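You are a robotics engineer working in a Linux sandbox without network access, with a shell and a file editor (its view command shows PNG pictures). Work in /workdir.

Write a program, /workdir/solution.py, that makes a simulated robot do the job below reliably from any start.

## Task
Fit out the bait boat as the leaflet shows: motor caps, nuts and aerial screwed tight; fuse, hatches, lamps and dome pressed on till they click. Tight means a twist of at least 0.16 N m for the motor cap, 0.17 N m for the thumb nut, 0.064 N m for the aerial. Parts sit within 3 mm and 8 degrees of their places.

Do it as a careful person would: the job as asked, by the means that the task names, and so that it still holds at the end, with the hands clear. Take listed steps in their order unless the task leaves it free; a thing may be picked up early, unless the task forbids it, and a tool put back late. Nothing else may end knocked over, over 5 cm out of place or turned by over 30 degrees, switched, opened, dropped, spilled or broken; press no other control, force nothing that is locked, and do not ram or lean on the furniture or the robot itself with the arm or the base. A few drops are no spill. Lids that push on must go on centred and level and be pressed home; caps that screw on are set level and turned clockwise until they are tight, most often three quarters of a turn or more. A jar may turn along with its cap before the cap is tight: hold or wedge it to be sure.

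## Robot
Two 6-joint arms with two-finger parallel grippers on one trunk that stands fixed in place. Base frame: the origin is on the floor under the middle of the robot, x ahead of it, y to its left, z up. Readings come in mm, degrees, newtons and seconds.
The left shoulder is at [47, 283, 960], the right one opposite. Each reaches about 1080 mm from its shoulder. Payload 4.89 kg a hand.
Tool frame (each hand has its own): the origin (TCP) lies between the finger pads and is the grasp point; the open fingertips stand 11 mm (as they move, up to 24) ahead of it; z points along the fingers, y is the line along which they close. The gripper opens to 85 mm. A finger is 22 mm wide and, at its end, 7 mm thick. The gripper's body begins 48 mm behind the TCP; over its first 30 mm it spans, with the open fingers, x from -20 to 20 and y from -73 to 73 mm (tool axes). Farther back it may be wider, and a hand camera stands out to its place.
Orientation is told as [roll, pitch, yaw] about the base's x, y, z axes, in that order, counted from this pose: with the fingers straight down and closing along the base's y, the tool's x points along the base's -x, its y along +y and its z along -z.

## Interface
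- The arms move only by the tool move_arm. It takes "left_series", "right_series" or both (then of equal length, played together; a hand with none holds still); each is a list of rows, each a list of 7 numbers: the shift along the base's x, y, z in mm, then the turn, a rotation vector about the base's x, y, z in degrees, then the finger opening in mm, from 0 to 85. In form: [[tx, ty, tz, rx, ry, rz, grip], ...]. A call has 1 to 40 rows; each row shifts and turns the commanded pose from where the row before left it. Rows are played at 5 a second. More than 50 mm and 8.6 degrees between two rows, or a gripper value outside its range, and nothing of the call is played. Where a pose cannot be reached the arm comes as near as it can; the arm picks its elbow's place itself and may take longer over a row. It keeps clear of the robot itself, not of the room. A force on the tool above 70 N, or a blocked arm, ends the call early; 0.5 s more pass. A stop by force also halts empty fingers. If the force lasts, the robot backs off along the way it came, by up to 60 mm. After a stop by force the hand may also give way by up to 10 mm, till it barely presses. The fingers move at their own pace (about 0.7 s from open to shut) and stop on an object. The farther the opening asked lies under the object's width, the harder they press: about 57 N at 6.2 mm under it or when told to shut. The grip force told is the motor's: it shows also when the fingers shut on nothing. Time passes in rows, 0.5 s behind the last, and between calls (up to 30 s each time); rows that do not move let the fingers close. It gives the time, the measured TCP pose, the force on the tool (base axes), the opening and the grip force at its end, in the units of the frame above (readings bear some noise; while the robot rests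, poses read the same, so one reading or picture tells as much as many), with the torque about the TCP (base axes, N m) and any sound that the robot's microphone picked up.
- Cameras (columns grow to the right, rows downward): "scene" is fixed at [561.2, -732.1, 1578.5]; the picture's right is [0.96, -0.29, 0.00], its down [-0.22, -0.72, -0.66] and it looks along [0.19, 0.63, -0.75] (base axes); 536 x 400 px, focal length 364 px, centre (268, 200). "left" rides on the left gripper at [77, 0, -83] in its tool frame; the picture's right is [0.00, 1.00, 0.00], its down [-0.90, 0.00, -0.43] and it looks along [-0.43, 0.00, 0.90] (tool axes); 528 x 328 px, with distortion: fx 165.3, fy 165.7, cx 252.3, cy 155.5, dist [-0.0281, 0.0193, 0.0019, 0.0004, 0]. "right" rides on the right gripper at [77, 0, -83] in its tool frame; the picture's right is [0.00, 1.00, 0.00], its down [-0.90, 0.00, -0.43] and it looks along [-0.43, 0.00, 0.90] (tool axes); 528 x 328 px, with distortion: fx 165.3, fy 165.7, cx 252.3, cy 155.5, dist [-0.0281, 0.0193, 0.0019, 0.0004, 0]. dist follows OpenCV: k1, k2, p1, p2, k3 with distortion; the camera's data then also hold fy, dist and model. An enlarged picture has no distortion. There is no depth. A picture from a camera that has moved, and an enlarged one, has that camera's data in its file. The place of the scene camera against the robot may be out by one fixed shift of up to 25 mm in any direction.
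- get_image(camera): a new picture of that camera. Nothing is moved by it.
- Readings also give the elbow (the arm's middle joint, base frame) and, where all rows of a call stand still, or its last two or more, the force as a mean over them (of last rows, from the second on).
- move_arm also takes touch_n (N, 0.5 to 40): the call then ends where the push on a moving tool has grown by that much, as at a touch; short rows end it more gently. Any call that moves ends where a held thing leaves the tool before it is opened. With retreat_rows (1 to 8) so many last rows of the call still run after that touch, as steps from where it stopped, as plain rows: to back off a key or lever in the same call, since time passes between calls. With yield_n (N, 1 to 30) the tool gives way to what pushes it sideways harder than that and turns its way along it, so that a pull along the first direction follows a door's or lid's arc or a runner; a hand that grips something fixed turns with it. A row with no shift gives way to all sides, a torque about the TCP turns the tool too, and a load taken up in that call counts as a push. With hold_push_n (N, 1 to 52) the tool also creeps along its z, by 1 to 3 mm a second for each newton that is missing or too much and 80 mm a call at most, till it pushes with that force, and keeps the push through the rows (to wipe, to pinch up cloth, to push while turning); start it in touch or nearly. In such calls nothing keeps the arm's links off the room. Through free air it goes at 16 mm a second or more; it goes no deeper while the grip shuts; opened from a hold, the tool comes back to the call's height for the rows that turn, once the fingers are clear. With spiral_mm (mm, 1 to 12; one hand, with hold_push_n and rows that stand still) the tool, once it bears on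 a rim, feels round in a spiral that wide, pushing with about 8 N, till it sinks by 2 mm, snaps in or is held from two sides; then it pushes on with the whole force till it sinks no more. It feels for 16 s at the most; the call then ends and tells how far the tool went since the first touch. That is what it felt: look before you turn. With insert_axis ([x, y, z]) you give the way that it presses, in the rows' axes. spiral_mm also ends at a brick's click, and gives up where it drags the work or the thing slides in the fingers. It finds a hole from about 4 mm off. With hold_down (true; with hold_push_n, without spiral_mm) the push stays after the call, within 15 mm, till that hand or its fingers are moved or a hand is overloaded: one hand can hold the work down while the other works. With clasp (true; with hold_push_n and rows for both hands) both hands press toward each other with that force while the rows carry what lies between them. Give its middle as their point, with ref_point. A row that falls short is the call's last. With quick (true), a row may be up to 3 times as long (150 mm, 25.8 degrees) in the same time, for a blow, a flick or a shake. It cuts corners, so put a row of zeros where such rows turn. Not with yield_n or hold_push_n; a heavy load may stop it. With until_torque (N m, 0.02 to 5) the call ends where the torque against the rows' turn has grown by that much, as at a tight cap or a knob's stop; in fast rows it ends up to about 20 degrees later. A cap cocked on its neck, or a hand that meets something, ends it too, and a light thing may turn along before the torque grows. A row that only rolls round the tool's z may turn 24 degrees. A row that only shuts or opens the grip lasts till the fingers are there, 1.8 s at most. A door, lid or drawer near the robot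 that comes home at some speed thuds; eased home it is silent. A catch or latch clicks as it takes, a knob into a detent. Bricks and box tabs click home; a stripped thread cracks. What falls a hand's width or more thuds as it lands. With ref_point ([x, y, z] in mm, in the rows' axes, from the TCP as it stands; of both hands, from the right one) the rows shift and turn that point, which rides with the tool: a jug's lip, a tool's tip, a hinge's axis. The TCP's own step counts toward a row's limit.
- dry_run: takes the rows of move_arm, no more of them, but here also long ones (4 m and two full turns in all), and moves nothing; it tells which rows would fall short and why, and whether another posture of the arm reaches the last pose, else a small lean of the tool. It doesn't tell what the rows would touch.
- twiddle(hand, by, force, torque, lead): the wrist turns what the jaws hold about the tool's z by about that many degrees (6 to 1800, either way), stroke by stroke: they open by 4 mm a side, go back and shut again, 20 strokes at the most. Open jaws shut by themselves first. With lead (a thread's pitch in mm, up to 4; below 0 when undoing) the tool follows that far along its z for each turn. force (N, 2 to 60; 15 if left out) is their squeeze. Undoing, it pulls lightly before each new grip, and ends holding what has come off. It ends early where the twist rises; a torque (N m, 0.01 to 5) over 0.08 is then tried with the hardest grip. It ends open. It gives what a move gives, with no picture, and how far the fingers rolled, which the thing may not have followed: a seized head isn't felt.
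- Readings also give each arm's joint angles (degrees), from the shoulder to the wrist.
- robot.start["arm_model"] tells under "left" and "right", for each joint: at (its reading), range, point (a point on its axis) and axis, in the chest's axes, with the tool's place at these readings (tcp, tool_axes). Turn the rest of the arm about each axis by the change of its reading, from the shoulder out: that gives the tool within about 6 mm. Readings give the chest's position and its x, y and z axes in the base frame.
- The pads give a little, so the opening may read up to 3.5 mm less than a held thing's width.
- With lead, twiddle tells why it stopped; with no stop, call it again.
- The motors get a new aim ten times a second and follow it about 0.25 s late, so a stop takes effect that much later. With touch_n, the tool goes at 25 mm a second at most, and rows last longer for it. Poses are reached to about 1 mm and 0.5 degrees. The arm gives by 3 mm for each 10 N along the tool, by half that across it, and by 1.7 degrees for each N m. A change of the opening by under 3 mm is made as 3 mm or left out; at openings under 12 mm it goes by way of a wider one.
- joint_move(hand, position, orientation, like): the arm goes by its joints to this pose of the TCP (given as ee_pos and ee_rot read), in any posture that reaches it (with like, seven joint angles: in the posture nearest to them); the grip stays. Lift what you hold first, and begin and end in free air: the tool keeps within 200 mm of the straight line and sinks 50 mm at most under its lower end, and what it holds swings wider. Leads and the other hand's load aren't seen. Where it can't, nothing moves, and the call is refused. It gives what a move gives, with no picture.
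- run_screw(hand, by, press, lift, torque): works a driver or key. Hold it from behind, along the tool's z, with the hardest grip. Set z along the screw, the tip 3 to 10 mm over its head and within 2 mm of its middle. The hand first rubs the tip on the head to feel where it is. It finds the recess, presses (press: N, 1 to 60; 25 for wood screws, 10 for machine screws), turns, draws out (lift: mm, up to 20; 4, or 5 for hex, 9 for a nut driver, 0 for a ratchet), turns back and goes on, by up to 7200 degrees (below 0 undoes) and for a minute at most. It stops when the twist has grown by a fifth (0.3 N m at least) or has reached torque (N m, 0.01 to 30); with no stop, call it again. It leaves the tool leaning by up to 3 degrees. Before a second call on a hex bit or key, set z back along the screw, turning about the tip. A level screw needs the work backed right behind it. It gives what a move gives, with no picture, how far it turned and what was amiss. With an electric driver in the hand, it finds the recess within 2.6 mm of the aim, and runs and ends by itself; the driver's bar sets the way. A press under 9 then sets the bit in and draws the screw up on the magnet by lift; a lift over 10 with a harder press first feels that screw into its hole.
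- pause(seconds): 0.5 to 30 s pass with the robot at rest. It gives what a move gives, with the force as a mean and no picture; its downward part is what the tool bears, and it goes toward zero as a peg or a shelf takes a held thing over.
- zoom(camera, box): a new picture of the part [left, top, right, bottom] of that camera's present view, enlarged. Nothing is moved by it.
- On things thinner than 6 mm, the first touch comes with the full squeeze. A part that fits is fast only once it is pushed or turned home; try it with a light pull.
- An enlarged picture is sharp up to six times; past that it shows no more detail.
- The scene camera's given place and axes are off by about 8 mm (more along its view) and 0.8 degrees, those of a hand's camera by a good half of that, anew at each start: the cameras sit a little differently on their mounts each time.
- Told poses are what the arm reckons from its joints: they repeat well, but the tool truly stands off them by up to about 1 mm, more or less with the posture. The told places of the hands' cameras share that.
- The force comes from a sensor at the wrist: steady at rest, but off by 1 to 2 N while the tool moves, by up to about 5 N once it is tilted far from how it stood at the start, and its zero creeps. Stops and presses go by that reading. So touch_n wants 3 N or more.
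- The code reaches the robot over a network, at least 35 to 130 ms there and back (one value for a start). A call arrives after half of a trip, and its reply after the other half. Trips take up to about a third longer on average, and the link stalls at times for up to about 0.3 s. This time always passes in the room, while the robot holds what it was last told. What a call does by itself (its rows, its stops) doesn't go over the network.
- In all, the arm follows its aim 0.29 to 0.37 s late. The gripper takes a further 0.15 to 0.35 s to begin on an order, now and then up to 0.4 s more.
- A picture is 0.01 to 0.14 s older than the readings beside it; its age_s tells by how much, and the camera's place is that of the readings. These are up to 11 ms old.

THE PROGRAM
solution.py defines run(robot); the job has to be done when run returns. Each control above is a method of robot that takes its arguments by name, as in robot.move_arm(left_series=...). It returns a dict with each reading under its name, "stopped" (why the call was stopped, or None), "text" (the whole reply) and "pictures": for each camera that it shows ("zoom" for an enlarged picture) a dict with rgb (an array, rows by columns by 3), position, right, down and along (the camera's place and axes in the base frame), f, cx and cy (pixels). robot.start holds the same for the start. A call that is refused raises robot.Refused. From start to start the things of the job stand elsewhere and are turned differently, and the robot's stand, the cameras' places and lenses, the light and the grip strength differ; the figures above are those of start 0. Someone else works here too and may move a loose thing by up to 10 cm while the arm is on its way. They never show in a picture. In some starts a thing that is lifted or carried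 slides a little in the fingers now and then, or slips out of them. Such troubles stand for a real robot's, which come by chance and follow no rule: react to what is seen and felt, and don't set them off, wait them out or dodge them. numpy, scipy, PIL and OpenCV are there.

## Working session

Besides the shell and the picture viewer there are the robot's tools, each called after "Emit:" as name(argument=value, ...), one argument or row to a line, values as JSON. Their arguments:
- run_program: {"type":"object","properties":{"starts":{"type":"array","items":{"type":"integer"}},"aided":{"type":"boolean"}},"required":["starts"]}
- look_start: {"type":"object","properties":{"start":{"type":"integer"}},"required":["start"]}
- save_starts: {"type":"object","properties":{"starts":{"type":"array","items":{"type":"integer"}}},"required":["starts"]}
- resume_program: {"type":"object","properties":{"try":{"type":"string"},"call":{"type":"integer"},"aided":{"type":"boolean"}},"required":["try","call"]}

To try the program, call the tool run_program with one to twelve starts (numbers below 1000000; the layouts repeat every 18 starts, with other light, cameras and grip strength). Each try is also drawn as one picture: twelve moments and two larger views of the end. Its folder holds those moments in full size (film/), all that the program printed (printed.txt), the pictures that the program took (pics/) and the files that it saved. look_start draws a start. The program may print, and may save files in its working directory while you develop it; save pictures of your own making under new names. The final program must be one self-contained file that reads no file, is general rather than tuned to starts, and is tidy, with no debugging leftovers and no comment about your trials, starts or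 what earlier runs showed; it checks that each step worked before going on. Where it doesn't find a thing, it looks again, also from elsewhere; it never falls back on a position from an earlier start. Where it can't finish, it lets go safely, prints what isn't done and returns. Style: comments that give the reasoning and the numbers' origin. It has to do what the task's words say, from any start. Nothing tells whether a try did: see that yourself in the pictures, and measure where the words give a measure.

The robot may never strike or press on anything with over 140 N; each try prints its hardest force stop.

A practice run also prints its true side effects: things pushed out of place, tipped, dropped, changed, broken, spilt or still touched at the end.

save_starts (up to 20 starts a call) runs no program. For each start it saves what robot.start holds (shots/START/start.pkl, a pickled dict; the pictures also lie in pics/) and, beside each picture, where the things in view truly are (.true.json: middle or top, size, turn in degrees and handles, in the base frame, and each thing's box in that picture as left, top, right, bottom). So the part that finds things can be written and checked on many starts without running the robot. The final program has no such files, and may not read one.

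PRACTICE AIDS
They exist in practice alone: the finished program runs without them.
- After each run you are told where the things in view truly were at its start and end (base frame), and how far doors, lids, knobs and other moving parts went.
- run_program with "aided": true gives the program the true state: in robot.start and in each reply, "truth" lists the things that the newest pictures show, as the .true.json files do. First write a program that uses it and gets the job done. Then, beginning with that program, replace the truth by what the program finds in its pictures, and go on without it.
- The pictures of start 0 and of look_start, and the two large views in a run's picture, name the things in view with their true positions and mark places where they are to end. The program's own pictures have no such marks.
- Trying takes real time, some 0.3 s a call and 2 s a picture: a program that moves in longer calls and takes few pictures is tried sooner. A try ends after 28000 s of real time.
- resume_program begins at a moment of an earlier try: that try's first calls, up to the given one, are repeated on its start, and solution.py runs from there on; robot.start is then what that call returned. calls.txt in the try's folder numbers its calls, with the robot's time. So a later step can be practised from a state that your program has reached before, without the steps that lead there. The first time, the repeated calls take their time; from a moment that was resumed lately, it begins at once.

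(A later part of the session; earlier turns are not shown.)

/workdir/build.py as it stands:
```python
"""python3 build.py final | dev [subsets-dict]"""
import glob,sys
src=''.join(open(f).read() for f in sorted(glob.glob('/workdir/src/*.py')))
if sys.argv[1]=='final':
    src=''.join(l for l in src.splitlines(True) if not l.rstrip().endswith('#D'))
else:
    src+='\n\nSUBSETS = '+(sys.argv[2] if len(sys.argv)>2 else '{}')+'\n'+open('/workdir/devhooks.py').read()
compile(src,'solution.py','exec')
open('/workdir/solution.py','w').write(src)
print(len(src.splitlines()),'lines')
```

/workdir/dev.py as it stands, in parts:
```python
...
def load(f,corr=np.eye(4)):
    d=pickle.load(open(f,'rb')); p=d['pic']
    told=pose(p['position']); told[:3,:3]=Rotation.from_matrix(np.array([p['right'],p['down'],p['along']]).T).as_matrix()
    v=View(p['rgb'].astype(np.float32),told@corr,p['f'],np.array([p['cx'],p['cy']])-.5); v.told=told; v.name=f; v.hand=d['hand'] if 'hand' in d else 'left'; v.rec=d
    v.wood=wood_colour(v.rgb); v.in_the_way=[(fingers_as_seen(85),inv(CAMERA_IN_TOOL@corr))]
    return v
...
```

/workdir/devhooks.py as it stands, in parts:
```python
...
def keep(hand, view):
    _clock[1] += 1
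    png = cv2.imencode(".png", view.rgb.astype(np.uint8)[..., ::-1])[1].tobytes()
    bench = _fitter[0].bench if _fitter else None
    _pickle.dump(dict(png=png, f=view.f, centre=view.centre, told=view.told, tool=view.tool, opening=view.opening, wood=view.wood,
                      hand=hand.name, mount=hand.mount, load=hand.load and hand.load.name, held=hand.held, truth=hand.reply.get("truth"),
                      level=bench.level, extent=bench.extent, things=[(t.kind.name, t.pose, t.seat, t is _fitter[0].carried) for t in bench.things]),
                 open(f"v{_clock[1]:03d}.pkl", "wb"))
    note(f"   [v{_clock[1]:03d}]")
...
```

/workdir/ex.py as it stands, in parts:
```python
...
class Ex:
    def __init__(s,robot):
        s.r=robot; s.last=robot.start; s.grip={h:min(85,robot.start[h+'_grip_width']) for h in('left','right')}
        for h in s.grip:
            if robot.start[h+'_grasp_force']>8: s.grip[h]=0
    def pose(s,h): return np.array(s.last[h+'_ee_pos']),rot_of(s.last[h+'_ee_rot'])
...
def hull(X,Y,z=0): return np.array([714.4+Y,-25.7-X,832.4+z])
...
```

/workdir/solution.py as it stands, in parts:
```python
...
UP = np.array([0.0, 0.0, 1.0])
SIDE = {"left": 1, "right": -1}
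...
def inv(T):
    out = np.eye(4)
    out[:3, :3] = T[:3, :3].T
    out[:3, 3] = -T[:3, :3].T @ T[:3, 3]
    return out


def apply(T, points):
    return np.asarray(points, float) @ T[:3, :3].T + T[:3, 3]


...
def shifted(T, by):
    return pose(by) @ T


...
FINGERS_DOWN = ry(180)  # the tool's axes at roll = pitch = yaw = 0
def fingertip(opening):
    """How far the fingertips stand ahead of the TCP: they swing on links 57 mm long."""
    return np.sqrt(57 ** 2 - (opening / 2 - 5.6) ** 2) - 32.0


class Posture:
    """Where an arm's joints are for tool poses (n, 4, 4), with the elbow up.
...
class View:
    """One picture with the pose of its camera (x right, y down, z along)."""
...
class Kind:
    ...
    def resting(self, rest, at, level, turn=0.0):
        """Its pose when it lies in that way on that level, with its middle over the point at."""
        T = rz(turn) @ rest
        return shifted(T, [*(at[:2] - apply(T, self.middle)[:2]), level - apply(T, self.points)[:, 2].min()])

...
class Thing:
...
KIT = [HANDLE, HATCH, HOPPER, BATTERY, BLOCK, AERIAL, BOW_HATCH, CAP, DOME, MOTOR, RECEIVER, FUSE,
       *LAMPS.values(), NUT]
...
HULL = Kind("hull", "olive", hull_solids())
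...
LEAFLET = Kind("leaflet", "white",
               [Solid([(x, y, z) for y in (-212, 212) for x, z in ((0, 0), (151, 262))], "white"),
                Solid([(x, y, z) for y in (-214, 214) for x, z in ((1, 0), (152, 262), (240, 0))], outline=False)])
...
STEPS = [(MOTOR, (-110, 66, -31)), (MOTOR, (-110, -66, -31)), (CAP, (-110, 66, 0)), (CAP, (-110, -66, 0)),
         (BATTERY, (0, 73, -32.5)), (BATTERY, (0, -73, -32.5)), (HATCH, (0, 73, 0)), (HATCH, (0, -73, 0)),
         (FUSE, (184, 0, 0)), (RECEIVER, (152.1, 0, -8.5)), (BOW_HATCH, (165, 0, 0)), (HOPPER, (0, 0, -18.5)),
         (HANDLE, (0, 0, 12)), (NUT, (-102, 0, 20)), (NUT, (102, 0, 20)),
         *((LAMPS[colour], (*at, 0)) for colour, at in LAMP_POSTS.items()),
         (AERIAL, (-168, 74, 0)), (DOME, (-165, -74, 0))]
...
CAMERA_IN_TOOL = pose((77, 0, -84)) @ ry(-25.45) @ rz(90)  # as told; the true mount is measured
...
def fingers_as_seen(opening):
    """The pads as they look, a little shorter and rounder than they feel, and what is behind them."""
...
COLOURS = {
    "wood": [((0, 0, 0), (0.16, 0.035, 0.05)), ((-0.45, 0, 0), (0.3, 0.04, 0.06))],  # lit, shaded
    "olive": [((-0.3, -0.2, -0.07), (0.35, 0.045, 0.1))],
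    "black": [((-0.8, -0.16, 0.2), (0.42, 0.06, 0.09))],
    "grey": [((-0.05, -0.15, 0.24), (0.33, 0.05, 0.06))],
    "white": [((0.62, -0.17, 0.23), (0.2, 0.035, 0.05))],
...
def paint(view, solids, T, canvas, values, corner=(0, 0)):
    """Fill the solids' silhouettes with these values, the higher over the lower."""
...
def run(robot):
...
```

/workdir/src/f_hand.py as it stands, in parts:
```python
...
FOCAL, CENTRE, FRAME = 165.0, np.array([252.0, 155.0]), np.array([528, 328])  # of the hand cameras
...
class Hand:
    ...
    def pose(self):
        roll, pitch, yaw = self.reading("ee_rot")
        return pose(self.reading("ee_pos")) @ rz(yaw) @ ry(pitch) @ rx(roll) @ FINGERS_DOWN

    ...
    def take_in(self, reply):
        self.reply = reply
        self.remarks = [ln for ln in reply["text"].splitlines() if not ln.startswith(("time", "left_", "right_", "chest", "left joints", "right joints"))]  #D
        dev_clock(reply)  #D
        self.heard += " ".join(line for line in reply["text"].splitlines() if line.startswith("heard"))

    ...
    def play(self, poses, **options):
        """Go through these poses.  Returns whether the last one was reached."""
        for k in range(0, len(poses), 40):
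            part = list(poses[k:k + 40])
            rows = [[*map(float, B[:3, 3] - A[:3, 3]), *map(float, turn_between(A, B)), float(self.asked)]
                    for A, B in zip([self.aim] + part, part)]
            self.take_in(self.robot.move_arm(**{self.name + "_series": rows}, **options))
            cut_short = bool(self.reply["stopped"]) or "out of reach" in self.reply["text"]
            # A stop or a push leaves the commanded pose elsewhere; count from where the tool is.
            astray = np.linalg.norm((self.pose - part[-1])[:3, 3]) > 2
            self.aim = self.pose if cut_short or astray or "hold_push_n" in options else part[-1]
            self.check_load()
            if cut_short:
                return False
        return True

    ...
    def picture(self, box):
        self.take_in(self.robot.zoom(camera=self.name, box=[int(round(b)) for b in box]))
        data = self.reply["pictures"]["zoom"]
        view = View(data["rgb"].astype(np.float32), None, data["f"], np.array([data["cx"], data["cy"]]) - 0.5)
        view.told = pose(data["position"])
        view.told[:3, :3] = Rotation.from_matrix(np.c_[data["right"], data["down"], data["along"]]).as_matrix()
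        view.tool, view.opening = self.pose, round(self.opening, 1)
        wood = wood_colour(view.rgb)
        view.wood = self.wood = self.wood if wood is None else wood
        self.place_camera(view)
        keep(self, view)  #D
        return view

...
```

Emit:
run_program(
  starts=[1,2,3,4],
  aided=true,
)

```text
start 1: the program crashed; ended at 9 s after 5 calls; force stops 0; side effects: none; picture: runs/011_start1/film.png
truly, at the start (base frame, mm): drive motor middle [721.0, 270.0, 767.0], turned -104.0 degrees; battery pack middle [649.0, 253.0, 766.0], turned -93.0 degrees; drive motor middle [531.0, 382.0, 767.0], turned 22.0 degrees; battery pack middle [746.0, 425.0, 766.0], turned -7.0 degrees; receiver middle [729.0, -510.0, 756.0], turned 142.0 degrees; bait hopper middle [531.0, -231.0, 768.0], turned 90.0 degrees; carry handle middle [503.0, 40.0, 777.0], turned -89.0 degrees; motor cap middle [539.0, 260.0, 754.0], turned -109.0 degrees; battery hatch middle [904.0, 288.0, 752.0], turned -103.0 degrees; thumb nut middle [946.0, -285.0, 745.0], turned 78.0 degrees; motor cap middle [608.0, 355.0, 754.0], turned 16.0 degrees; battery hatch middle [830.0, -342.0, 752.0], turned -120.0 degrees; thumb nut middle [559.0, 35.0, 745.0], turned 65.0 degrees; fuse middle [497.0, -342.0, 744.0], turned -8.0 degrees; bow hatch middle [719.0, -410.0, 753.0], turned -90.0 degrees; red lamp middle [565.0, -114.0, 751.0], turned 99.0 degrees
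truly, at the end (base frame, mm): drive motor middle [721.0, 270.0, 767.0], turned -104.0 degrees; battery pack middle [649.0, 253.0, 766.0], turned -93.0 degrees; drive motor middle [531.0, 382.0, 767.0], turned 22.0 degrees; battery pack middle [746.0, 425.0, 766.0], turned -7.0 degrees; receiver middle [729.0, -510.0, 756.0], turned 142.0 degrees; bait hopper middle [531.0, -231.0, 768.0], turned 90.0 degrees; carry handle middle [503.0, 40.0, 777.0], turned -89.0 degrees; motor cap middle [539.0, 260.0, 754.0], turned -109.0 degrees; battery hatch middle [904.0, 288.0, 752.0], turned -103.0 degrees; thumb nut middle [946.0, -285.0, 745.0], turned 78.0 degrees; motor cap middle [608.0, 355.0, 754.0], turned 16.0 degrees; battery hatch middle [830.0, -342.0, 752.0], turned -120.0 degrees; thumb nut middle [559.0, 35.0, 745.0], turned 65.0 degrees; fuse middle [497.0, -342.0, 744.0], turned -8.0 degrees; bow hatch middle [719.0, -410.0, 753.0], turned -90.0 degrees; red lamp middle [565.0, -114.0, 751.0], turned 99.0 degrees
Traceback (most recent call last):
  File "solution.py", line 1628, in run
    fitter.survey()
    ~~~~~~~~~~~~~^^
  File "solution.py", line 1379, in survey
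    self.find_hull()
    ~~~~~~~~~~~~~~^^
  File "solution.py", line 1336, in find_hull
    view = self.view(FIRST_LOOK + (x, y, 0), 380, -80 * SIDE[name], 15)
  File "solution.py", line 1324, in view
    view = self.hand.picture(AHEAD)
  File "solution.py", line 1253, in picture
    view.tool, view.opening = self.pose, round(self.opening, 1)
                              ^^^^^^^^^
  File "solution.py", line 1150, in pose
    roll, pitch, yaw = self.reading("ee_rot")
                       ~~~~~~~~~~~~^^^^^^^^^^
  File "solution.py", line 1146, in reading
    return np.array(self.reply[f"{self.name}_{name}"], float)
                    ~~~~~~~~~~^^^^^^^^^^^^^^^^^^^^^^^
KeyError: 'left_ee_rot'

start 2: the program crashed; ended at 9 s after 5 calls; force stops 0; side effects: none; picture: runs/011_start2/film.png
truly, at the start (base frame, mm): drive motor middle [683.0, 476.0, 767.0], turned 72.0 degrees; battery pack middle [591.0, 288.0, 766.0], turned -111.0 degrees; drive motor middle [970.0, 232.0, 767.0], turned 113.0 degrees; battery pack middle [891.0, 168.0, 766.0], turned -66.0 degrees; receiver middle [692.0, -393.0, 756.0], turned 125.0 degrees; bait hopper middle [534.0, -263.0, 768.0], turned -114.0 degrees; carry handle middle [519.0, 14.0, 777.0], turned 91.0 degrees; motor cap middle [541.0, 192.0, 754.0], turned 156.0 degrees; battery hatch middle [844.0, 364.0, 752.0], turned 157.0 degrees; thumb nut middle [635.0, -248.0, 745.0], turned -55.0 degrees; motor cap middle [565.0, 450.0, 754.0], turned -101.0 degrees; battery hatch middle [793.0, -344.0, 752.0], turned 21.0 degrees; thumb nut middle [649.0, -311.0, 745.0], turned -86.0 degrees; fuse middle [601.0, -535.0, 744.0], turned 30.0 degrees; bow hatch middle [877.0, -218.0, 753.0], turned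 -100.0 degrees; red lamp middle [844.0, -423.0, 751.0], turned -23.0 degrees
truly, at the end (base frame, mm): drive motor middle [683.0, 476.0, 767.0], turned 72.0 degrees; battery pack middle [591.0, 288.0, 766.0], turned -111.0 degrees; drive motor middle [970.0, 232.0, 767.0], turned 113.0 degrees; battery pack middle [891.0, 168.0, 766.0], turned -66.0 degrees; receiver middle [692.0, -393.0, 756.0], turned 125.0 degrees; bait hopper middle [534.0, -263.0, 768.0], turned -114.0 degrees; carry handle middle [519.0, 14.0, 777.0], turned 91.0 degrees; motor cap middle [541.0, 192.0, 754.0], turned 156.0 degrees; battery hatch middle [844.0, 364.0, 752.0], turned 157.0 degrees; thumb nut middle [635.0, -248.0, 745.0], turned -55.0 degrees; motor cap middle [565.0, 450.0, 754.0], turned -101.0 degrees; battery hatch middle [793.0, -344.0, 752.0], turned 21.0 degrees; thumb nut middle [649.0, -311.0, 745.0], turned -86.0 degrees; fuse middle [601.0, -535.0, 744.0], turned 30.0 degrees; bow hatch middle [877.0, -218.0, 753.0], turned -100.0 degrees; red lamp middle [844.0, -423.0, 751.0], turned -23.0 degrees
Traceback (most recent call last):
  File "solution.py", line 1628, in run
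    fitter.survey()
    ~~~~~~~~~~~~~^^
  File "solution.py", line 1379, in survey
    self.find_hull()
    ~~~~~~~~~~~~~~^^
  File "solution.py", line 1336, in find_hull
    view = self.view(FIRST_LOOK + (x, y, 0), 380, -80 * SIDE[name], 15)
  File "solution.py", line 1324, in view
    view = self.hand.picture(AHEAD)
  File "solution.py", line 1253, in picture
    view.tool, view.opening = self.pose, round(self.opening, 1)
                              ^^^^^^^^^
  File "solution.py", line 1150, in pose
    roll, pitch, yaw = self.reading("ee_rot")
                       ~~~~~~~~~~~~^^^^^^^^^^
  File "solution.py", line 1146, in reading
    return np.array(self.reply[f"{self.name}_{name}"], float)
                    ~~~~~~~~~~^^^^^^^^^^^^^^^^^^^^^^^
KeyError: 'left_ee_rot'

start 3: the program crashed; ended at 9 s after 5 calls; force stops 0; side effects: none; picture: runs/011_start3/film.png
truly, at the start (base frame, mm): drive motor middle [844.0, 305.0, 767.0], turned 141.0 degrees; battery pack middle [1018.0, 231.0, 766.0], turned 165.0 degrees; drive motor middle [947.0, 69.0, 767.0], turned 29.0 degrees; battery pack middle [731.0, 281.0, 766.0], turned -169.0 degrees; receiver middle [714.0, -289.0, 756.0], turned -128.0 degrees; bait hopper middle [583.0, -191.0, 768.0], turned -76.0 degrees; carry handle middle [586.0, 17.0, 777.0], turned -94.0 degrees; motor cap middle [660.0, 536.0, 754.0], turned -114.0 degrees; battery hatch middle [627.0, 345.0, 752.0], turned 106.0 degrees; thumb nut middle [531.0, 21.0, 745.0], turned 3.0 degrees; motor cap middle [544.0, 408.0, 754.0], turned -15.0 degrees; battery hatch middle [829.0, -419.0, 752.0], turned 93.0 degrees; thumb nut middle [662.0, -204.0, 745.0], turned -143.0 degrees; fuse middle [557.0,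 -325.0, 744.0], turned -69.0 degrees; bow hatch middle [724.0, -380.0, 753.0], turned 102.0 degrees; red lamp middle [766.0, -527.0, 751.0], turned 80.0 degrees
truly, at the end (base frame, mm): drive motor middle [844.0, 305.0, 767.0], turned 141.0 degrees; battery pack middle [1018.0, 231.0, 766.0], turned 165.0 degrees; drive motor middle [947.0, 69.0, 767.0], turned 29.0 degrees; battery pack middle [731.0, 281.0, 766.0], turned -169.0 degrees; receiver middle [714.0, -289.0, 756.0], turned -128.0 degrees; bait hopper middle [583.0, -191.0, 768.0], turned -76.0 degrees; carry handle middle [586.0, 17.0, 777.0], turned -94.0 degrees; motor cap middle [660.0, 536.0, 754.0], turned -114.0 degrees; battery hatch middle [627.0, 345.0, 752.0], turned 106.0 degrees; thumb nut middle [531.0, 21.0, 745.0], turned 3.0 degrees; motor cap middle [544.0, 408.0, 754.0], turned -15.0 degrees; battery hatch middle [829.0, -419.0, 752.0], turned 93.0 degrees; thumb nut middle [662.0, -204.0, 745.0], turned -143.0 degrees; fuse middle [557.0, -325.0, 744.0], turned -69.0 degrees; bow hatch middle [724.0, -380.0, 753.0], turned 102.0 degrees; red lamp middle [766.0, -527.0, 751.0], turned 80.0 degrees
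Traceback (most recent call last):
  File "solution.py", line 1628, in run
    fitter.survey()
    ~~~~~~~~~~~~~^^
  File "solution.py", line 1379, in survey
    self.find_hull()
    ~~~~~~~~~~~~~~^^
  File "solution.py", line 1336, in find_hull
    view = self.view(FIRST_LOOK + (x, y, 0), 380, -80 * SIDE[name], 15)
  File "solution.py", line 1324, in view
    view = self.hand.picture(AHEAD)
  File "solution.py", line 1253, in picture
    view.tool, view.opening = self.pose, round(self.opening, 1)
                              ^^^^^^^^^
  File "solution.py", line 1150, in pose
    roll, pitch, yaw = self.reading("ee_rot")
                       ~~~~~~~~~~~~^^^^^^^^^^
  File "solution.py", line 1146, in reading
    return np.array(self.reply[f"{self.name}_{name}"], float)
                    ~~~~~~~~~~^^^^^^^^^^^^^^^^^^^^^^^
KeyError: 'left_ee_rot'

start 4: the program crashed; ended at 9 s after 5 calls; force stops 0; side effects: none; picture: runs/011_start4/film.png
truly, at the start (base frame, mm): drive motor middle [906.0, 259.0, 767.0], turned -157.0 degrees; battery pack middle [647.0, 576.0, 766.0], turned 53.0 degrees; drive motor middle [761.0, 372.0, 767.0], turned 124.0 degrees; battery pack middle [701.0, 482.0, 766.0], turned -3.0 degrees; receiver middle [926.0, -44.0, 756.0], turned 172.0 degrees; bait hopper middle [587.0, 16.0, 768.0], turned -95.0 degrees; carry handle middle [616.0, 222.0, 777.0], turned 90.0 degrees; motor cap middle [777.0, 613.0, 754.0], turned 75.0 degrees; battery hatch middle [834.0, 459.0, 752.0], turned -90.0 degrees; thumb nut middle [833.0, -235.0, 745.0], turned -72.0 degrees; motor cap middle [617.0, 392.0, 754.0], turned 33.0 degrees; battery hatch middle [928.0, -287.0, 752.0], turned 123.0 degrees; thumb nut middle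 [571.0, -269.0, 745.0], turned -109.0 degrees; fuse middle [583.0, -148.0, 744.0], turned -125.0 degrees; bow hatch middle [758.0, -377.0, 753.0], turned 35.0 degrees; red lamp middle [638.0, -210.0, 751.0], turned -174.0 degrees
truly, at the end (base frame, mm): drive motor middle [906.0, 259.0, 767.0], turned -157.0 degrees; battery pack middle [647.0, 576.0, 766.0], turned 53.0 degrees; drive motor middle [761.0, 372.0, 767.0], turned 124.0 degrees; battery pack middle [701.0, 482.0, 766.0], turned -3.0 degrees; receiver middle [926.0, -44.0, 756.0], turned 172.0 degrees; bait hopper middle [587.0, 16.0, 768.0], turned -95.0 degrees; carry handle middle [616.0, 222.0, 777.0], turned 90.0 degrees; motor cap middle [777.0, 613.0, 754.0], turned 75.0 degrees; battery hatch middle [834.0, 459.0, 752.0], turned -90.0 degrees; thumb nut middle [833.0, -235.0, 745.0], turned -72.0 degrees; motor cap middle [617.0, 392.0, 754.0], turned 33.0 degrees; battery hatch middle [928.0, -287.0, 752.0], turned 123.0 degrees; thumb nut middle [571.0, -269.0, 745.0], turned -109.0 degrees; fuse middle [583.0, -148.0, 744.0], turned -125.0 degrees; bow hatch middle [758.0, -377.0, 753.0], turned 35.0 degrees; red lamp middle [638.0, -210.0, 751.0], turned -174.0 degrees
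Traceback (most recent call last):
  File "solution.py", line 1628, in run
    fitter.survey()
    ~~~~~~~~~~~~~^^
  File "solution.py", line 1379, in survey
    self.find_hull()
    ~~~~~~~~~~~~~~^^
  File "solution.py", line 1336, in find_hull
    view = self.view(FIRST_LOOK + (x, y, 0), 380, -80 * SIDE[name], 15)
  File "solution.py", line 1324, in view
    view = self.hand.picture(AHEAD)
  File "solution.py", line 1253, in picture
    view.tool, view.opening = self.pose, round(self.opening, 1)
                              ^^^^^^^^^
  File "solution.py", line 1150, in pose
    roll, pitch, yaw = self.reading("ee_rot")
                       ~~~~~~~~~~~~^^^^^^^^^^
  File "solution.py", line 1146, in reading
    return np.array(self.reply[f"{self.name}_{name}"], float)
                    ~~~~~~~~~~^^^^^^^^^^^^^^^^^^^^^^^
KeyError: 'left_ee_rot'
```

```bash
cd /workdir && python3 - <<'EOF'
def sub(f,a,b):
    s=open(f).read(); assert a in s,(f,a); open(f,'w').write(s.replace(a,b,1))
sub('src/f_hand.py','''        self.take_in(self.robot.zoom(camera=self.name, box=[int(round(b)) for b in box]))
        data = self.reply["pictures"]["zoom"]
''','''        reply = self.robot.zoom(camera=self.name, box=[int(round(b)) for b in box])
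        self.truth = reply.get("truth")  #D
        data = reply["pictures"]["zoom"]
''')
sub('devhooks.py','hand.reply.get("truth")','hand.truth')
EOF
cat > mock.py <<'EOF'
"""Crude offline stand-in for the robot: only to shake out code errors.  python3 mock.py START [slip=N] [move=N]"""
import sys,os,pickle,runpy,time
import numpy as np
os.makedirs('/workdir/mockrun',exist_ok=True); os.chdir('/workdir/mockrun')
for f in os.listdir('.'): os.remove(f)
exec(open('/workdir/solution.py').read())
opts=dict(a.split('=') for a in sys.argv[2:])
K={k.name:k for k in KIT+[HULL,LEAFLET]}
found=pickle.load(open('/workdir/found10.pkl','rb'))[int(sys.argv[1])]
WOOD=np.array([np.log(110.),.2,-.25])
def rgb_of(name,k):
    m=np.array(COLOURS[name or 'grey'][0][0])+WOOD; m[0]+=(-.18,.15,0)[k%3]*(name!='wood')
    g=m[0]-(m[1]+m[2])/3; return tuple(np.clip(np.exp([g+m[1],g,g+m[2]])-10,0,255))
class Mock:
    class Refused(Exception): pass
    def __init__(s):
        s.things=[Thing(K[n],T.copy()) for n,T in found]; s.hull=s.things[0].pose; s.level=s.hull[2,3]-92
        s.T={h:pose((550,200*d,1060))@FINGERS_DOWN for h,d in SIDE.items()}; s.w={h:85. for h in SIDE}; s.load={h:None for h in SIDE}; s.t=0; s.n=0; s.picks=0; s.looks=0
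        s.start=s.reply()
    def reply(s,stopped=None,text=''):
        r=dict(time=s.t,stopped=stopped,text=text,pictures={})
        for h in SIDE:
            r.update({h+'_ee_pos':s.T[h][:3,3].round(1).tolist(),h+'_ee_rot':Rotation.from_matrix((s.T[h]@inv(FINGERS_DOWN))[:3,:3]).as_euler('xyz',degrees=True).tolist(),h+'_grip_width':s.w[h],h+'_force':[0,0,0],h+'_torque':[0,0,0],h+'_grasp_force':0})
        return r
    def home(s,t):
        for k,at in STEPS:
            p=apply(s.hull,at)
            if k is t.kind and np.linalg.norm(p[:2]-t.pose[:2,3])<4 and t.pose[2,2]>.98: return p[2]
    def sunk(s,t,proud=1):
        z=s.home(t)
        return z+t.kind.proud*proud-t.pose[2,3] if z is not None else s.level-apply(t.pose,t.kind.points)[:,2].min()
    def between(s,h):
        for t in s.things[2:]:
            p=apply(inv(s.T[h])@t.pose,t.kind.skin); q=p[(abs(p[:,0])<11)&(p[:,2]<fingertip(s.w[h]/2))&(p[:,2]>-15)&(abs(p[:,1])<s.w[h]/2+1)]
            if len(q): return t,np.ptp(q[:,1])
    def move_arm(s,left_series=None,right_series=None,**o):
        h='left' if left_series else 'right'; rows=left_series or right_series; assert 0<len(rows)<=40; stopped=None; text=''; s.t+=.5
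        import json; json.dumps([rows,o])
        for r in rows:
            assert np.linalg.norm(r[:3])<=50 and np.linalg.norm(r[3:6])<=8.6 and 0<=r[6]<=85,r
            T=pose(turn=r[3:6])@s.T[h]; T[:3,3]=s.T[h][:3,3]+r[:3]; s.T[h]=T; s.t+=.2
            if not Posture(h,T[None]).spare[0]>0: print('OUT OF REACH',T[:3,3])
            if s.load[h] and r[6]>s.w[h]:
                t=s.load[h][0]; t.pose=shifted(t.pose,min(s.sunk(t),0)*UP); s.load[h]=None
            if not s.load[h]:
                b=s.between(h) if r[6]<s.w[h] else None
                if b and b[1]>r[6]: s.load[h]=(b[0],inv(T)@b[0].pose); s.w[h]=b[1]; s.picks+=1
                else: s.w[h]=r[6]
            if s.load[h]:
                t,held=s.load[h]; t.pose=T@held
                if 'touch_n' in o and s.sunk(t)>0: s.T[h]=shifted(T,s.sunk(t)*UP); t.pose=s.T[h]@held; stopped='touch'; break
                if o.get('hold_push_n',0)>20 and s.home(t): s.T[h]=shifted(T,s.sunk(t,0)*UP); t.pose=s.T[h]@held; text='heard: snap'
                if str(s.picks) in opts.get('slip','').split(',') and t.pose[2,3]>s.level+35:
                    s.load[h]=None; s.w[h]=0; t.pose=t.kind.resting(t.kind.rests[1],t.middle+(6,4,0),s.level,40); stopped='the held thing left the tool'; break
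        return s.reply(stopped,text)
    def pause(s,seconds): return s.reply()
    def twiddle(s,hand,by,**o):
        b=s.between(hand); s.t+=8
        if not b: return s.reply('the grip shut on nothing')
        t=b[0]; d=s.sunk(t,0); t.pose=shifted(t.pose,max(d,-2)*UP); s.w[hand]=b[1]+8
        return s.reply('the twist at the wrist rose to the torque asked for' if d>-2 else None)
    def zoom(s,camera,box):
        s.looks+=1
        if str(s.looks) in opts.get('move','').split(','):
            t=min(s.things[2:],key=lambda t:np.linalg.norm(t.middle-s.T[camera][:3,3])); t.pose=shifted(t.pose,(25,-20,0)); print('moved',t.kind.name)
        x0,y0,x1,y1=box; assert 0<=x0<x1<=528 and 0<=y0<y1<=328,box
        k=min(528/(x1-x0),328/(y1-y0)); C=s.T[camera]@CAMERA_IN_TOOL; c=(CENTRE-[x0,y0])*k
        img=np.zeros((656,1056,3),np.float32); img[:]=rgb_of('wood',0); v=View(img,C@pose((1,-2,3),(.3,.2,-.3)),165*k*2,(c-.5)*2+.5)
        items=[(apply(t.pose,so.points)[:,2].max(),so,t.pose,rgb_of(so.colour or {'leaflet':'white'}.get(t.kind.name),n)) for t in s.things for n,so in enumerate(t.kind.solids)]
        items+=[(2000,so,s.T[camera],(20+10*n,)*3) for n,so in enumerate(fingers_as_seen(round(s.w[camera],1))[::-1])]
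        for _,so,T,col in sorted(items,key=first): paint(v,[so],T,img,[tuple(map(float,col))])
        img=cv2.GaussianBlur(cv2.resize(img,(528,328),interpolation=cv2.INTER_AREA),(0,0),.7)
        return dict(time=s.t,text='',pictures=dict(zoom=dict(rgb=img.astype(np.uint8),position=C[:3,3],right=C[:3,0],down=C[:3,1],along=C[:3,2],f=165*k,cx=c[0],cy=c[1])))
t0=time.time(); m=Mock(); run(m); print('sim',round(m.t),'real',round(time.time()-t0),'pictures',m.looks)
EOF
python3 build.py dev "{None:[0,2,8,12,13,15,18]}" && timeout 550 python3 mock.py 20 2>&1 | tail -12; grep -v '\[v' mockrun/log.txt | cut -c1-170 | grep -v found | head -70
```

```text
1664 lines
sim 440 real 35 pictures 55
   0.0 key 550.0
   7.4 hull guess 0.76 [711.32 -32.45 830.  ]
  32.7 calibrated left 0 0.93 [ 1.22 -2.18  3.18  0.28  0.16 -0.29 -7.61  4.47  2.32 -0.07] [ 0.99 -1.88  3.01  0.31  0.19 -0.28 -7.6   4.45  2.54 -0.07]
  63.1 calibrated right 0 0.92 [ 0.89 -2.06  3.13  0.29  0.22 -0.31  0.09  0.02 -0.13  0.03] [ 1.   -1.95  3.03  0.3   0.21 -0.32  0.09  0.01 -0.02  0.03]
  63.1 looking for ['block'] at [ 545.78 -184.93  740.52]
  69.2 review hopper [-0.2  0.2] 0.84 0.78
  69.2 review receiver [-0.43  0.22] 1.0 0.74
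  69.2 review white lamp [-0.13 -0.31] 1.0 0.76
  69.2 review thumb nut [0.12 0.26] 1.0 0.86
  69.2 review thumb nut [-0.    0.16] 1.0 0.87
  69.2 looking for ['block'] at [ 885.78 -184.93  740.52]
  74.3 review battery hatch [0.39 0.17] 1.0 0.87
  74.3 review bow hatch [ 0.16 -0.08] 1.0 0.88
  74.3 review dome [ 0.11 -0.15] 1.0 0.87
  74.3 review receiver [ 0.68 -0.36] 1.0 0.82
  74.3 review red lamp [ 0.13 -0.04] 1.0 0.78
  74.3 looking for ['block'] at [ 545.78 -494.93  740.52]
  79.4 review aerial [3.41 6.53] 0.78 0.62
  79.4 review receiver [-0.54 -0.07] 1.0 0.68
  79.4 review fuse [-0.19 -0.09] 1.0 0.88
  79.4 review thumb nut [-0.06 -0.41] 1.0 0.85
  79.4 review thumb nut [-0.11 -0.4 ] 1.0 0.83
  79.4 looking for ['block'] at [ 885.78 -494.93  740.52]
  84.9 review battery hatch [-0.13 -0.3 ] 1.0 0.86
  84.9 review green lamp [-1.03  0.11] 0.84 0.75
  84.9 review red lamp [-0.33 -0.51] 0.82 0.72
  84.9 looking for ['block'] at [545.78 135.07 740.52]
  90.2 review handle [-0.13  0.22] 0.89 0.78
  90.2 review battery [-0.21  0.11] 1.0 0.84
  90.2 review motor cap [-0.07 -0.28] 1.0 0.84
  90.2 review white lamp [0.13 0.57] 1.0 0.76
  90.2 looking for ['block'] at [885.78 135.07 740.52]
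  96.5 review battery hatch [-0.04  0.01] 1.0 0.86
  96.5 review battery [0.13 0.12] 1.0 0.85
  96.5 review dome [0.08 0.32] 1.0 0.85
  96.5 review motor [ 0.05 -0.04] 0.97 0.82
  96.5 looking for ['block'] at [545.78 445.07 740.52]
 106.3 review battery [-0.03  0.28] 1.0 0.86
 106.3 review motor cap [-0.11  0.01] 1.0 0.82
 106.3 review motor [-0.58  0.08] 0.97 0.62
 106.3 looking for ['block'] at [885.78 445.07 740.52]
 111.8 review battery hatch [0.21 0.43] 1.0 0.86
 111.8 review motor [0.04 0.56] 0.98 0.58
 111.8 survey [('hull', [716.0, -43.0, 803.0]), ('leaflet', [1086.0, -120.0, 872.0]), ('handle', [520.0, 13.0, 778.0]), ('battery hatch', [844.0, 364.0, 753.0]), ('batter
 111.8 MOVE motor left cost 1.3 to seat lean 0 0 [683.13 475.24 768.07]
 120.3 review motor cap [0.2  0.23] 1.0 0.75
 120.3 review motor [0.38 0.3 ] 0.99 0.85
 120.3 seen [683.51 475.54 768.07] [0.38 0.3  0.  ] 0.0
 124.6 came down [-0.01  0.06 -0.  ] 52 [0. 0. 0.] None
 125.3 gripped 27.806697802046074 for 28 [0. 0. 0.]
 131.4 load [ 0.1  -0.   -0.05 -0.   -0.05 -0.01] 0.9 (0, 0, 0)
 131.4 hull [-0.12  0.11 -0.16 -0.02] 0.99 (0, 0, 0)
 135.8 touched [ 0.02 -0.03  0.21] [-0.  0. -0.] entry 40.1 [0. 0. 0.] True
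 138.5 hull [ 0.   -0.01 -0.07 -0.01] 1.0 (0, 0, 0)
 138.5 on seat motor [-0.01 -0.03  1.72] [ 0.27 -0.19 -0.  ] 0.97
 138.5 MOVE motor cap left cost 0.2 to seat lean 0 0 [565.89 449.48 754.77]
 144.8 review motor cap [-0.24 -0.09] 1.0 0.87
 144.8 seen [565.65 449.39 754.77] [-0.24 -0.09  0.  ] -0.0
 151.1 came down [ 0.05  0.01 -0.01] 69.3 [0. 0. 0.] None
 151.8 gripped 45.298455467338115 for 45.3 [0. 0. 0.]
 158.1 load [ 0.04 -0.04  0.1   0.04  0.07 -0.  ] 0.66 (12, 4, 10)
 158.1 hull [-0.02  0.02  0.01  0.01] 1.0 (0, 0, 0)
 161.3 touched [-0.01 -0.06  6.1 ] [-0. -0. -0.] entry 24.0 [0. 0. 0.] True
 164.0 hull [-0.02  0.04 -0.01  0.  ] 1.0 (0, 0, 0)
 164.0 on seat motor cap [-0.   -0.01  5.96] [-0.37  0.17 -0.  ] 1.0
 164.0 screw grip left 120 5.0 30.0
 170.3 came down [-0.06 -0.05  0.01] 69.3 [0. 0. 0.] None
 178.3 twist 0 [-0.06 -0.05  0.01] [0. 0. 0.] [0. 0. 0.] []
 186.3 twist 120 [-0.06 -0.05  0.01] [0. 0. 0.] [0. 0. 0.] []
 194.3 twist 240 [-0.06 -0.05  0.01] [0. 0. 0.] [0. 0. 0.] []
```

```bash
cd /workdir && python3 build.py dev "{543.6:[0,2,4,6],544.2:[8,9,10,11],507.8:[12,13,19],527.3:[15,16,17,18]}"
```

```text
1664 lines
```

Emit:
run_program(
  starts=[1,2,3,4],
  aided=true,
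)

```text
start 1: the program ran to its end; ended at 335 s after 120 calls; force stops 0; side effects: none; picture: runs/012_start1/film.png
truly, at the start (base frame, mm): drive motor middle [721.0, 270.0, 767.0], turned -104.0 degrees; battery pack middle [649.0, 253.0, 766.0], turned -93.0 degrees; drive motor middle [531.0, 382.0, 767.0], turned 22.0 degrees; battery pack middle [746.0, 425.0, 766.0], turned -7.0 degrees; receiver middle [729.0, -510.0, 756.0], turned 142.0 degrees; bait hopper middle [531.0, -231.0, 768.0], turned 90.0 degrees; carry handle middle [503.0, 40.0, 777.0], turned -89.0 degrees; motor cap middle [539.0, 260.0, 754.0], turned -109.0 degrees; battery hatch middle [904.0, 288.0, 752.0], turned -103.0 degrees; thumb nut middle [946.0, -285.0, 745.0], turned 78.0 degrees; motor cap middle [608.0, 355.0, 754.0], turned 16.0 degrees; battery hatch middle [830.0, -342.0, 752.0], turned -120.0 degrees; thumb nut middle [559.0, 35.0, 745.0], turned 65.0 degrees; fuse middle [497.0, -342.0, 744.0], turned -8.0 degrees; bow hatch middle [719.0, -410.0, 753.0], turned -90.0 degrees; red lamp middle [565.0, -114.0, 751.0], turned 99.0 degrees
truly, at the end (base frame, mm): drive motor middle [721.0, 270.0, 767.0], turned -104.0 degrees; battery pack middle [649.0, 253.0, 766.0], turned -93.0 degrees; drive motor middle [781.0, 85.0, 829.0], turned 85.0 degrees; battery pack middle [789.0, -25.0, 826.0], turned 90.0 degrees; receiver middle [729.0, -510.0, 756.0], turned 142.0 degrees; bait hopper middle [531.0, -231.0, 768.0], turned 90.0 degrees; carry handle middle [503.0, 40.0, 777.0], turned -89.0 degrees; motor cap middle [539.0, 260.0, 754.0], turned -109.0 degrees; battery hatch middle [788.0, -31.0, 848.0], turned -89.0 degrees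; thumb nut middle [946.0, -285.0, 745.0], turned 78.0 degrees; motor cap middle [781.0, 85.0, 847.0], turned -95.0 degrees; battery hatch middle [830.0, -342.0, 752.0], turned -120.0 degrees; thumb nut middle [559.0, 35.0, 745.0], turned 65.0 degrees; fuse middle [497.0, -342.0, 744.0], turned -8.0 degrees; bow hatch middle [719.0, -410.0, 753.0], turned -90.0 degrees; red lamp middle [565.0, -114.0, 751.0], turned 99.0 degrees
battery: the fingers didn't close on it as they should
battery: it isn't where it was seen

start 2: the program ran to its end; ended at 220 s after 98 calls; force stops 0; side effects: none; picture: runs/012_start2/film.png
truly, at the start (base frame, mm): drive motor middle [683.0, 476.0, 767.0], turned 72.0 degrees; battery pack middle [591.0, 288.0, 766.0], turned -111.0 degrees; drive motor middle [970.0, 232.0, 767.0], turned 113.0 degrees; battery pack middle [891.0, 168.0, 766.0], turned -66.0 degrees; receiver middle [692.0, -393.0, 756.0], turned 125.0 degrees; bait hopper middle [534.0, -263.0, 768.0], turned -114.0 degrees; carry handle middle [519.0, 14.0, 777.0], turned 91.0 degrees; motor cap middle [541.0, 192.0, 754.0], turned 156.0 degrees; battery hatch middle [844.0, 364.0, 752.0], turned 157.0 degrees; thumb nut middle [635.0, -248.0, 745.0], turned -55.0 degrees; motor cap middle [565.0, 450.0, 754.0], turned -101.0 degrees; battery hatch middle [793.0, -344.0, 752.0], turned 21.0 degrees; thumb nut middle [649.0, -311.0, 745.0], turned -86.0 degrees; fuse middle [601.0, -535.0, 744.0], turned 30.0 degrees; bow hatch middle [877.0, -218.0, 753.0], turned -100.0 degrees; red lamp middle [844.0, -423.0, 751.0], turned -23.0 degrees
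truly, at the end (base frame, mm): drive motor middle [683.0, 476.0, 767.0], turned 72.0 degrees; battery pack middle [591.0, 288.0, 766.0], turned -111.0 degrees; drive motor middle [970.0, 232.0, 767.0], turned 113.0 degrees; battery pack middle [891.0, 168.0, 766.0], turned -66.0 degrees; receiver middle [716.0, -174.0, 836.0], turned 91.0 degrees; bait hopper middle [714.0, -24.0, 826.0], turned 92.0 degrees; carry handle middle [519.0, 14.0, 777.0], turned 91.0 degrees; motor cap middle [541.0, 192.0, 754.0], turned 156.0 degrees; battery hatch middle [844.0, 364.0, 752.0], turned 157.0 degrees; thumb nut middle [635.0, -248.0, 745.0], turned -55.0 degrees; motor cap middle [565.0, 450.0, 754.0], turned -101.0 degrees; battery hatch middle [793.0, -344.0, 752.0], turned 21.0 degrees; thumb nut middle [649.0, -311.0, 745.0], turned -86.0 degrees; fuse middle [716.0, -207.0, 837.0], turned 91.0 degrees; bow hatch middle [716.0, -188.0, 845.0], turned -89.0 degrees; red lamp middle [844.0, -423.0, 751.0], turned -23.0 degrees

start 3: the program ran to its end; ended at 806 s after 167 calls; force stops 0; side effects: none; picture: runs/012_start3/film.png
truly, at the start (base frame, mm): drive motor middle [844.0, 305.0, 767.0], turned 141.0 degrees; battery pack middle [1018.0, 231.0, 766.0], turned 165.0 degrees; drive motor middle [947.0, 69.0, 767.0], turned 29.0 degrees; battery pack middle [731.0, 281.0, 766.0], turned -169.0 degrees; receiver middle [714.0, -289.0, 756.0], turned -128.0 degrees; bait hopper middle [583.0, -191.0, 768.0], turned -76.0 degrees; carry handle middle [586.0, 17.0, 777.0], turned -94.0 degrees; motor cap middle [660.0, 536.0, 754.0], turned -114.0 degrees; battery hatch middle [627.0, 345.0, 752.0], turned 106.0 degrees;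 thumb nut middle [531.0, 21.0, 745.0], turned 3.0 degrees; motor cap middle [544.0, 408.0, 754.0], turned -15.0 degrees; battery hatch middle [829.0, -419.0, 752.0], turned 93.0 degrees; thumb nut middle [662.0, -204.0, 745.0], turned -143.0 degrees; fuse middle [557.0, -325.0, 744.0], turned -69.0 degrees; bow hatch middle [724.0, -380.0, 753.0], turned 102.0 degrees; red lamp middle [766.0, -527.0, 751.0], turned 80.0 degrees
truly, at the end (base frame, mm): drive motor middle [844.0, 305.0, 767.0], turned 141.0 degrees; battery pack middle [1018.0, 231.0, 766.0], turned 165.0 degrees; drive motor middle [947.0, 69.0, 767.0], turned 29.0 degrees; battery pack middle [731.0, 281.0, 766.0], turned -169.0 degrees; receiver middle [714.0, -289.0, 756.0], turned -128.0 degrees; bait hopper middle [583.0, -191.0, 768.0], turned -76.0 degrees; carry handle middle [767.0, 23.0, 881.0], turned 91.0 degrees; motor cap middle [660.0, 536.0, 754.0], turned -114.0 degrees; battery hatch middle [627.0, 345.0, 752.0], turned 106.0 degrees; thumb nut middle [531.0, 21.0, 745.0], turned 3.0 degrees; motor cap middle [544.0, 408.0, 754.0], turned -15.0 degrees; battery hatch middle [829.0, -419.0, 752.0], turned 93.0 degrees; thumb nut middle [767.0, 125.0, 857.0], turned -70.0 degrees; fuse middle [557.0, -325.0, 744.0], turned -69.0 degrees; bow hatch middle [724.0, -380.0, 753.0], turned 102.0 degrees; red lamp middle [766.0, -527.0, 751.0], turned 80.0 degrees
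handle: it doesn't go onto its seat
dome: the dome slipped out of the fingers
dome: the dome slipped out of the fingers

start 4: the program ran to its end; ended at 418 s after 116 calls; force stops 0; side effects: none; picture: runs/012_start4/film.png
truly, at the start (base frame, mm): drive motor middle [906.0, 259.0, 767.0], turned -157.0 degrees; battery pack middle [647.0, 576.0, 766.0], turned 53.0 degrees; drive motor middle [761.0, 372.0, 767.0], turned 124.0 degrees; battery pack middle [701.0, 482.0, 766.0], turned -3.0 degrees; receiver middle [926.0, -44.0, 756.0], turned 172.0 degrees; bait hopper middle [587.0, 16.0, 768.0], turned -95.0 degrees; carry handle middle [616.0, 222.0, 777.0], turned 90.0 degrees; motor cap middle [777.0, 613.0, 754.0], turned 75.0 degrees; battery hatch middle [834.0, 459.0, 752.0], turned -90.0 degrees; thumb nut middle [833.0, -235.0, 745.0], turned -72.0 degrees; motor cap middle [617.0, 392.0, 754.0], turned 33.0 degrees; battery hatch middle [928.0, -287.0, 752.0], turned 123.0 degrees; thumb nut middle [571.0, -269.0, 745.0], turned -109.0 degrees; fuse middle [583.0, -148.0, 744.0], turned -125.0 degrees; bow hatch middle [758.0, -377.0, 753.0], turned 35.0 degrees; red lamp middle [638.0, -210.0, 751.0], turned -174.0 degrees
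truly, at the end (base frame, mm): drive motor middle [906.0, 259.0, 767.0], turned -157.0 degrees; battery pack middle [647.0, 576.0, 766.0], turned 53.0 degrees; drive motor middle [761.0, 372.0, 767.0], turned 124.0 degrees; battery pack middle [701.0, 482.0, 766.0], turned -3.0 degrees; receiver middle [926.0, -44.0, 756.0], turned 172.0 degrees; bait hopper middle [587.0, 16.0, 768.0], turned -95.0 degrees; carry handle middle [616.0, 222.0, 777.0], turned 90.0 degrees; motor cap middle [777.0, 613.0, 754.0], turned 75.0 degrees; battery hatch middle [834.0, 459.0, 752.0], turned -90.0 degrees; thumb nut middle [833.0, -235.0, 745.0], turned -72.0 degrees; motor cap middle [617.0, 392.0, 754.0], turned 33.0 degrees; battery hatch middle [928.0, -287.0, 752.0], turned 123.0 degrees; thumb nut middle [571.0, -269.0, 745.0], turned -109.0 degrees; fuse middle [583.0, -148.0, 744.0], turned -125.0 degrees; bow hatch middle [758.0, -377.0, 753.0], turned 35.0 degrees; red lamp middle [837.0, 25.0, 847.0], turned 134.0 degrees
```

```bash
cd /workdir && cat > lg.sh <<'EOF'
#!/bin/bash
# compact view of a run's log: lg.sh DIR [from_time] [to_time]
awk -v a=${2:-0} -v b=${3:-99999} '$1>=a && $1<=b' /workdir/runs/$1/log.txt | grep -v -e ' found ' -e ' survey ' -e ' review ' | sed -e 's/stopped in row \([0-9]*\) ([a-z]* hand): the force on the tool changed by as much as was asked[^]]*/TOUCH/g' -e 's/  */ /g' -e 's/\[ /[/g' | awk '/\[v[0-9]*\]/{v=v $2; next} {print $0 " " v; v=""}' | cut -c1-${W:-200}
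EOF
chmod +x lg.sh; ./lg.sh 012_start1
```

```text
 0.0 key 543.6 
 9.1 hull guess 0.53 [711.32 -43.27 830. ] [v001]
 37.3 calibrated left 1 0.96 [0.38 -2.32 -11.44 0.46 0.18 0.25 -17.57 3.17 1.7 0.03] [1.47 -1.76 -12.28 0.49 0.02 0.23 -17.55 3.08 2.77 -0.03] [v002][v003][v004][v005][v006][v007]
 71.3 calibrated right 0 0.98 [1.62 5.7 -11.32 0.22 0.08 -0.27 -0.2 0.73 -0.35 0.02] [2. 4.92 -11.81 0.09 0.03 -0.28 -0.2 0.7 -0.14 0. ] [v008][v009][v010][v011][v012][v013]
 71.3 aerial on block 0.91 
 71.3 MOVE motor left cost 1.3 to seat lean 0 0 [530.09 381.71 768.18] 
 99.9 seen [530.67 382.11 768.18] [0.58 0.4 0. ] 0.0 [v014]
 106.4 came down [-0.17 0.39 -0.61] 52 [0.1 0.2 -0.4] None 
 108.0 gripped 28.1 for 28 [0. 0.3 -0.4] 
 112.0 load [-0.7 0.03 0.77 0.24 -0.66 0.01] 0.86 (0, 0, 0) [v015][v016]
 112.0 hull [-0.45 -0.45 0.56 -0.03] 0.95 (0, 0, 0) 
 117.6 touched [-0.01 0.15 0.56] [0.07 -0.2 -0.05] entry 40.1 [0. 1.2 6.4] False 
 122.8 hull [-0.06 -0.12 -0.04 0.07] 0.92 (0, 0, 0) [v017]
 122.8 on seat motor [-0.14 -0.03 2.55] [0.92 -0.43 0.02] 0.88 
 122.8 MOVE motor cap left cost 0.2 to seat lean 0 0 [607.32 354.92 754.88] 
 127.9 seen [607.08 354.82 754.88] [-0.24 -0.11 -0. ] -0.0 [v018]
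 135.9 came down [-0.18 0.48 0.38] 69.3 [-0.2 -0.3 -0.3] None 
 138.3 gripped 44.8 for 45.3 [0. -0.2 -0.5] 
 142.6 load [0.1 0.27 0.06 -0.51 -1.24 -0.03] 0.8 (0, 0, 0) [v019][v020]
 142.6 hull [-0.01 -0.09 -0.07 -0.09] 0.95 (0, 0, 0) 
 147.2 touched [0.29 0.16 4.58] [0.21 -0.11 0.11] entry 24.0 [0.7 -0.3 0.4] True 
 151.2 hull [-0.37 0.44 0.05 0.14] 0.93 (0, 0, 0) [v021]
 151.2 on seat motor cap [0.22 0.35 1.62] [0.12 -0.46 -0.04] 0.97 
 151.2 screw grip left 120 5.0 150.0 
 156.4 came down [0.34 0.77 0.49] 69.3 [0. -0.1 0.1] None 
 165.3 twist 0 [0.64 0.07 -0.31] [0. 0.1 -0.3] [-0.01 0.02 0.01] ['fingers rolled: 120.0', 'strokes: 2'] 
 183.4 twist 120 [0.54 0.07 -0.91] [0.1 -0.2 0.2] [0.02 0.03 -0.01] ['fingers rolled: 120.0', 'strokes: 3'] 
 201.6 twist 240 [0.64 -0.23 -2.01] [0.2 0.1 -0.1] [-0.01 0.03 -0.01] ['fingers rolled: 120.0', 'strokes: 3'] 
 214.2 twist 360 [0.34 0.17 -1.91] [-0.1 -0.2 0.2] [0.01 0. 0. ] ['fingers rolled: 120.0', 'strokes: 2'] 
 233.8 twist 480 [0.74 0.27 -0.31] [0.2 0.1 -0.2] [-0.01 0.06 0.01] ['fingers rolled: 38.0', 'strokes: 2', 'stopped: the twist at the wrist rose to the torque asked for'] 
 236.4 hull [0.02 0.21 0.04 0.04] 0.94 (0, 0, 0) [v022]
 236.4 on seat motor cap [-0.14 0. -1.67] [-0.11 -0.27 0.02] 0.98 
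 236.4 MOVE battery left cost 0.4 to seat lean 0 0 [745.37 424.77 766.68] 
 241.0 seen [746.43 425.2 766.68] [1.06 0.43 0. ] 0.1 [v023]
 247.2 came down [0.27 0.4 2.02] 58 [-0.8 0.3 3.2] None 
 248.8 gripped 0.0 for 34 [-0.7 -0.3 0. ] 
 250.4 TROUBLE battery the fingers didn't close on it as they should 
 251.6 MOVE battery left cost 0.4 to seat lean 0 0 [746.43 425.2 766.68] 
 253.4 TROUBLE battery it isn't where it was seen [v024]
 255.0 looking for ['battery'] at [745.8 424.8 740.63] 
 261.4 MOVE battery left cost 0.4 to seat lean 0 0 [754.85 364.4 766.68] [v025]
 269.1 seen [755.71 364.87 766.68] [0.87 0.47 0. ] 0.1 [v026]
 275.5 came down [-0.21 0.13 0.82] 58 [-0.2 0. 0.7] None 
 277.5 gripped 34.0 for 34 [-0.9 -0.1 1.1] 
 283.0 load [0.23 0.41 -0.31 0.39 0.13 0.26] 0.99 (0, 0, 0) [v027][v028]
 283.0 hull [-0.32 -0.2 -0.26 -0.09] 0.95 (0, 0, 0) 
 288.8 touched [0.56 -0.21 1.46] [-0.13 0.11 0.13] entry 36.3 [-0.6 -0.4 -1.8] True 
 293.6 hull [0.26 -0.12 0.08 -0.03] 0.98 (0, 0, 0) [v029]
 293.6 on seat battery [-0.03 -0.06 1.36] [0.45 0.18 0.31] 1.0 
 293.6 MOVE battery hatch left cost 0.4 to seat lean 0 0 [903.56 287.23 753.13] 
 297.9 seen [904.79 292.6 753.13] [1.23 5.37 0. ] -0.0 [v030]
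 305.9 came down [-0.09 0.3 0.24] 78 [0.6 0.3 0.1] None 
 308.2 gripped 54.0 for 54 [0.4 0.3 0.2] 
 311.6 load [-1.4 0.15 0.93 0.37 3.45 0.99] 0.8 (12, 4, 10) [v031][v032]
 311.6 hull [-0.08 0.01 0.18 0.02] 0.93 (0, 0, 0) 
 316.7 touched [0.15 -0.93 2.37] [-0.15 -0.45 -0.1 ] entry 19.5 [-0.5 -0.3 1.3] True 
 318.7 pushed 18 [788. -27.6 862.1] [-2.1 0.3 17.5] [] 
 320.7 pushed 32 [788.1 -27.6 862.1] [-5. 1.1 31.9] [] 
 322.8 pushed 48 [788.3 -27.6 861.9] [-5.9 0.6 48.4] [] 
 324.8 eased [788.4 -26.5 862.1] [0.4 0.2 2.5] [] 
 328.8 hull [-0.08 0.02 -0.28 0.01] 0.98 (0, 0, 0) [v033]
 328.8 on seat battery hatch [0.57 -1.02 -0.15] [-0.73 0.15 1.34] 0.78 
```

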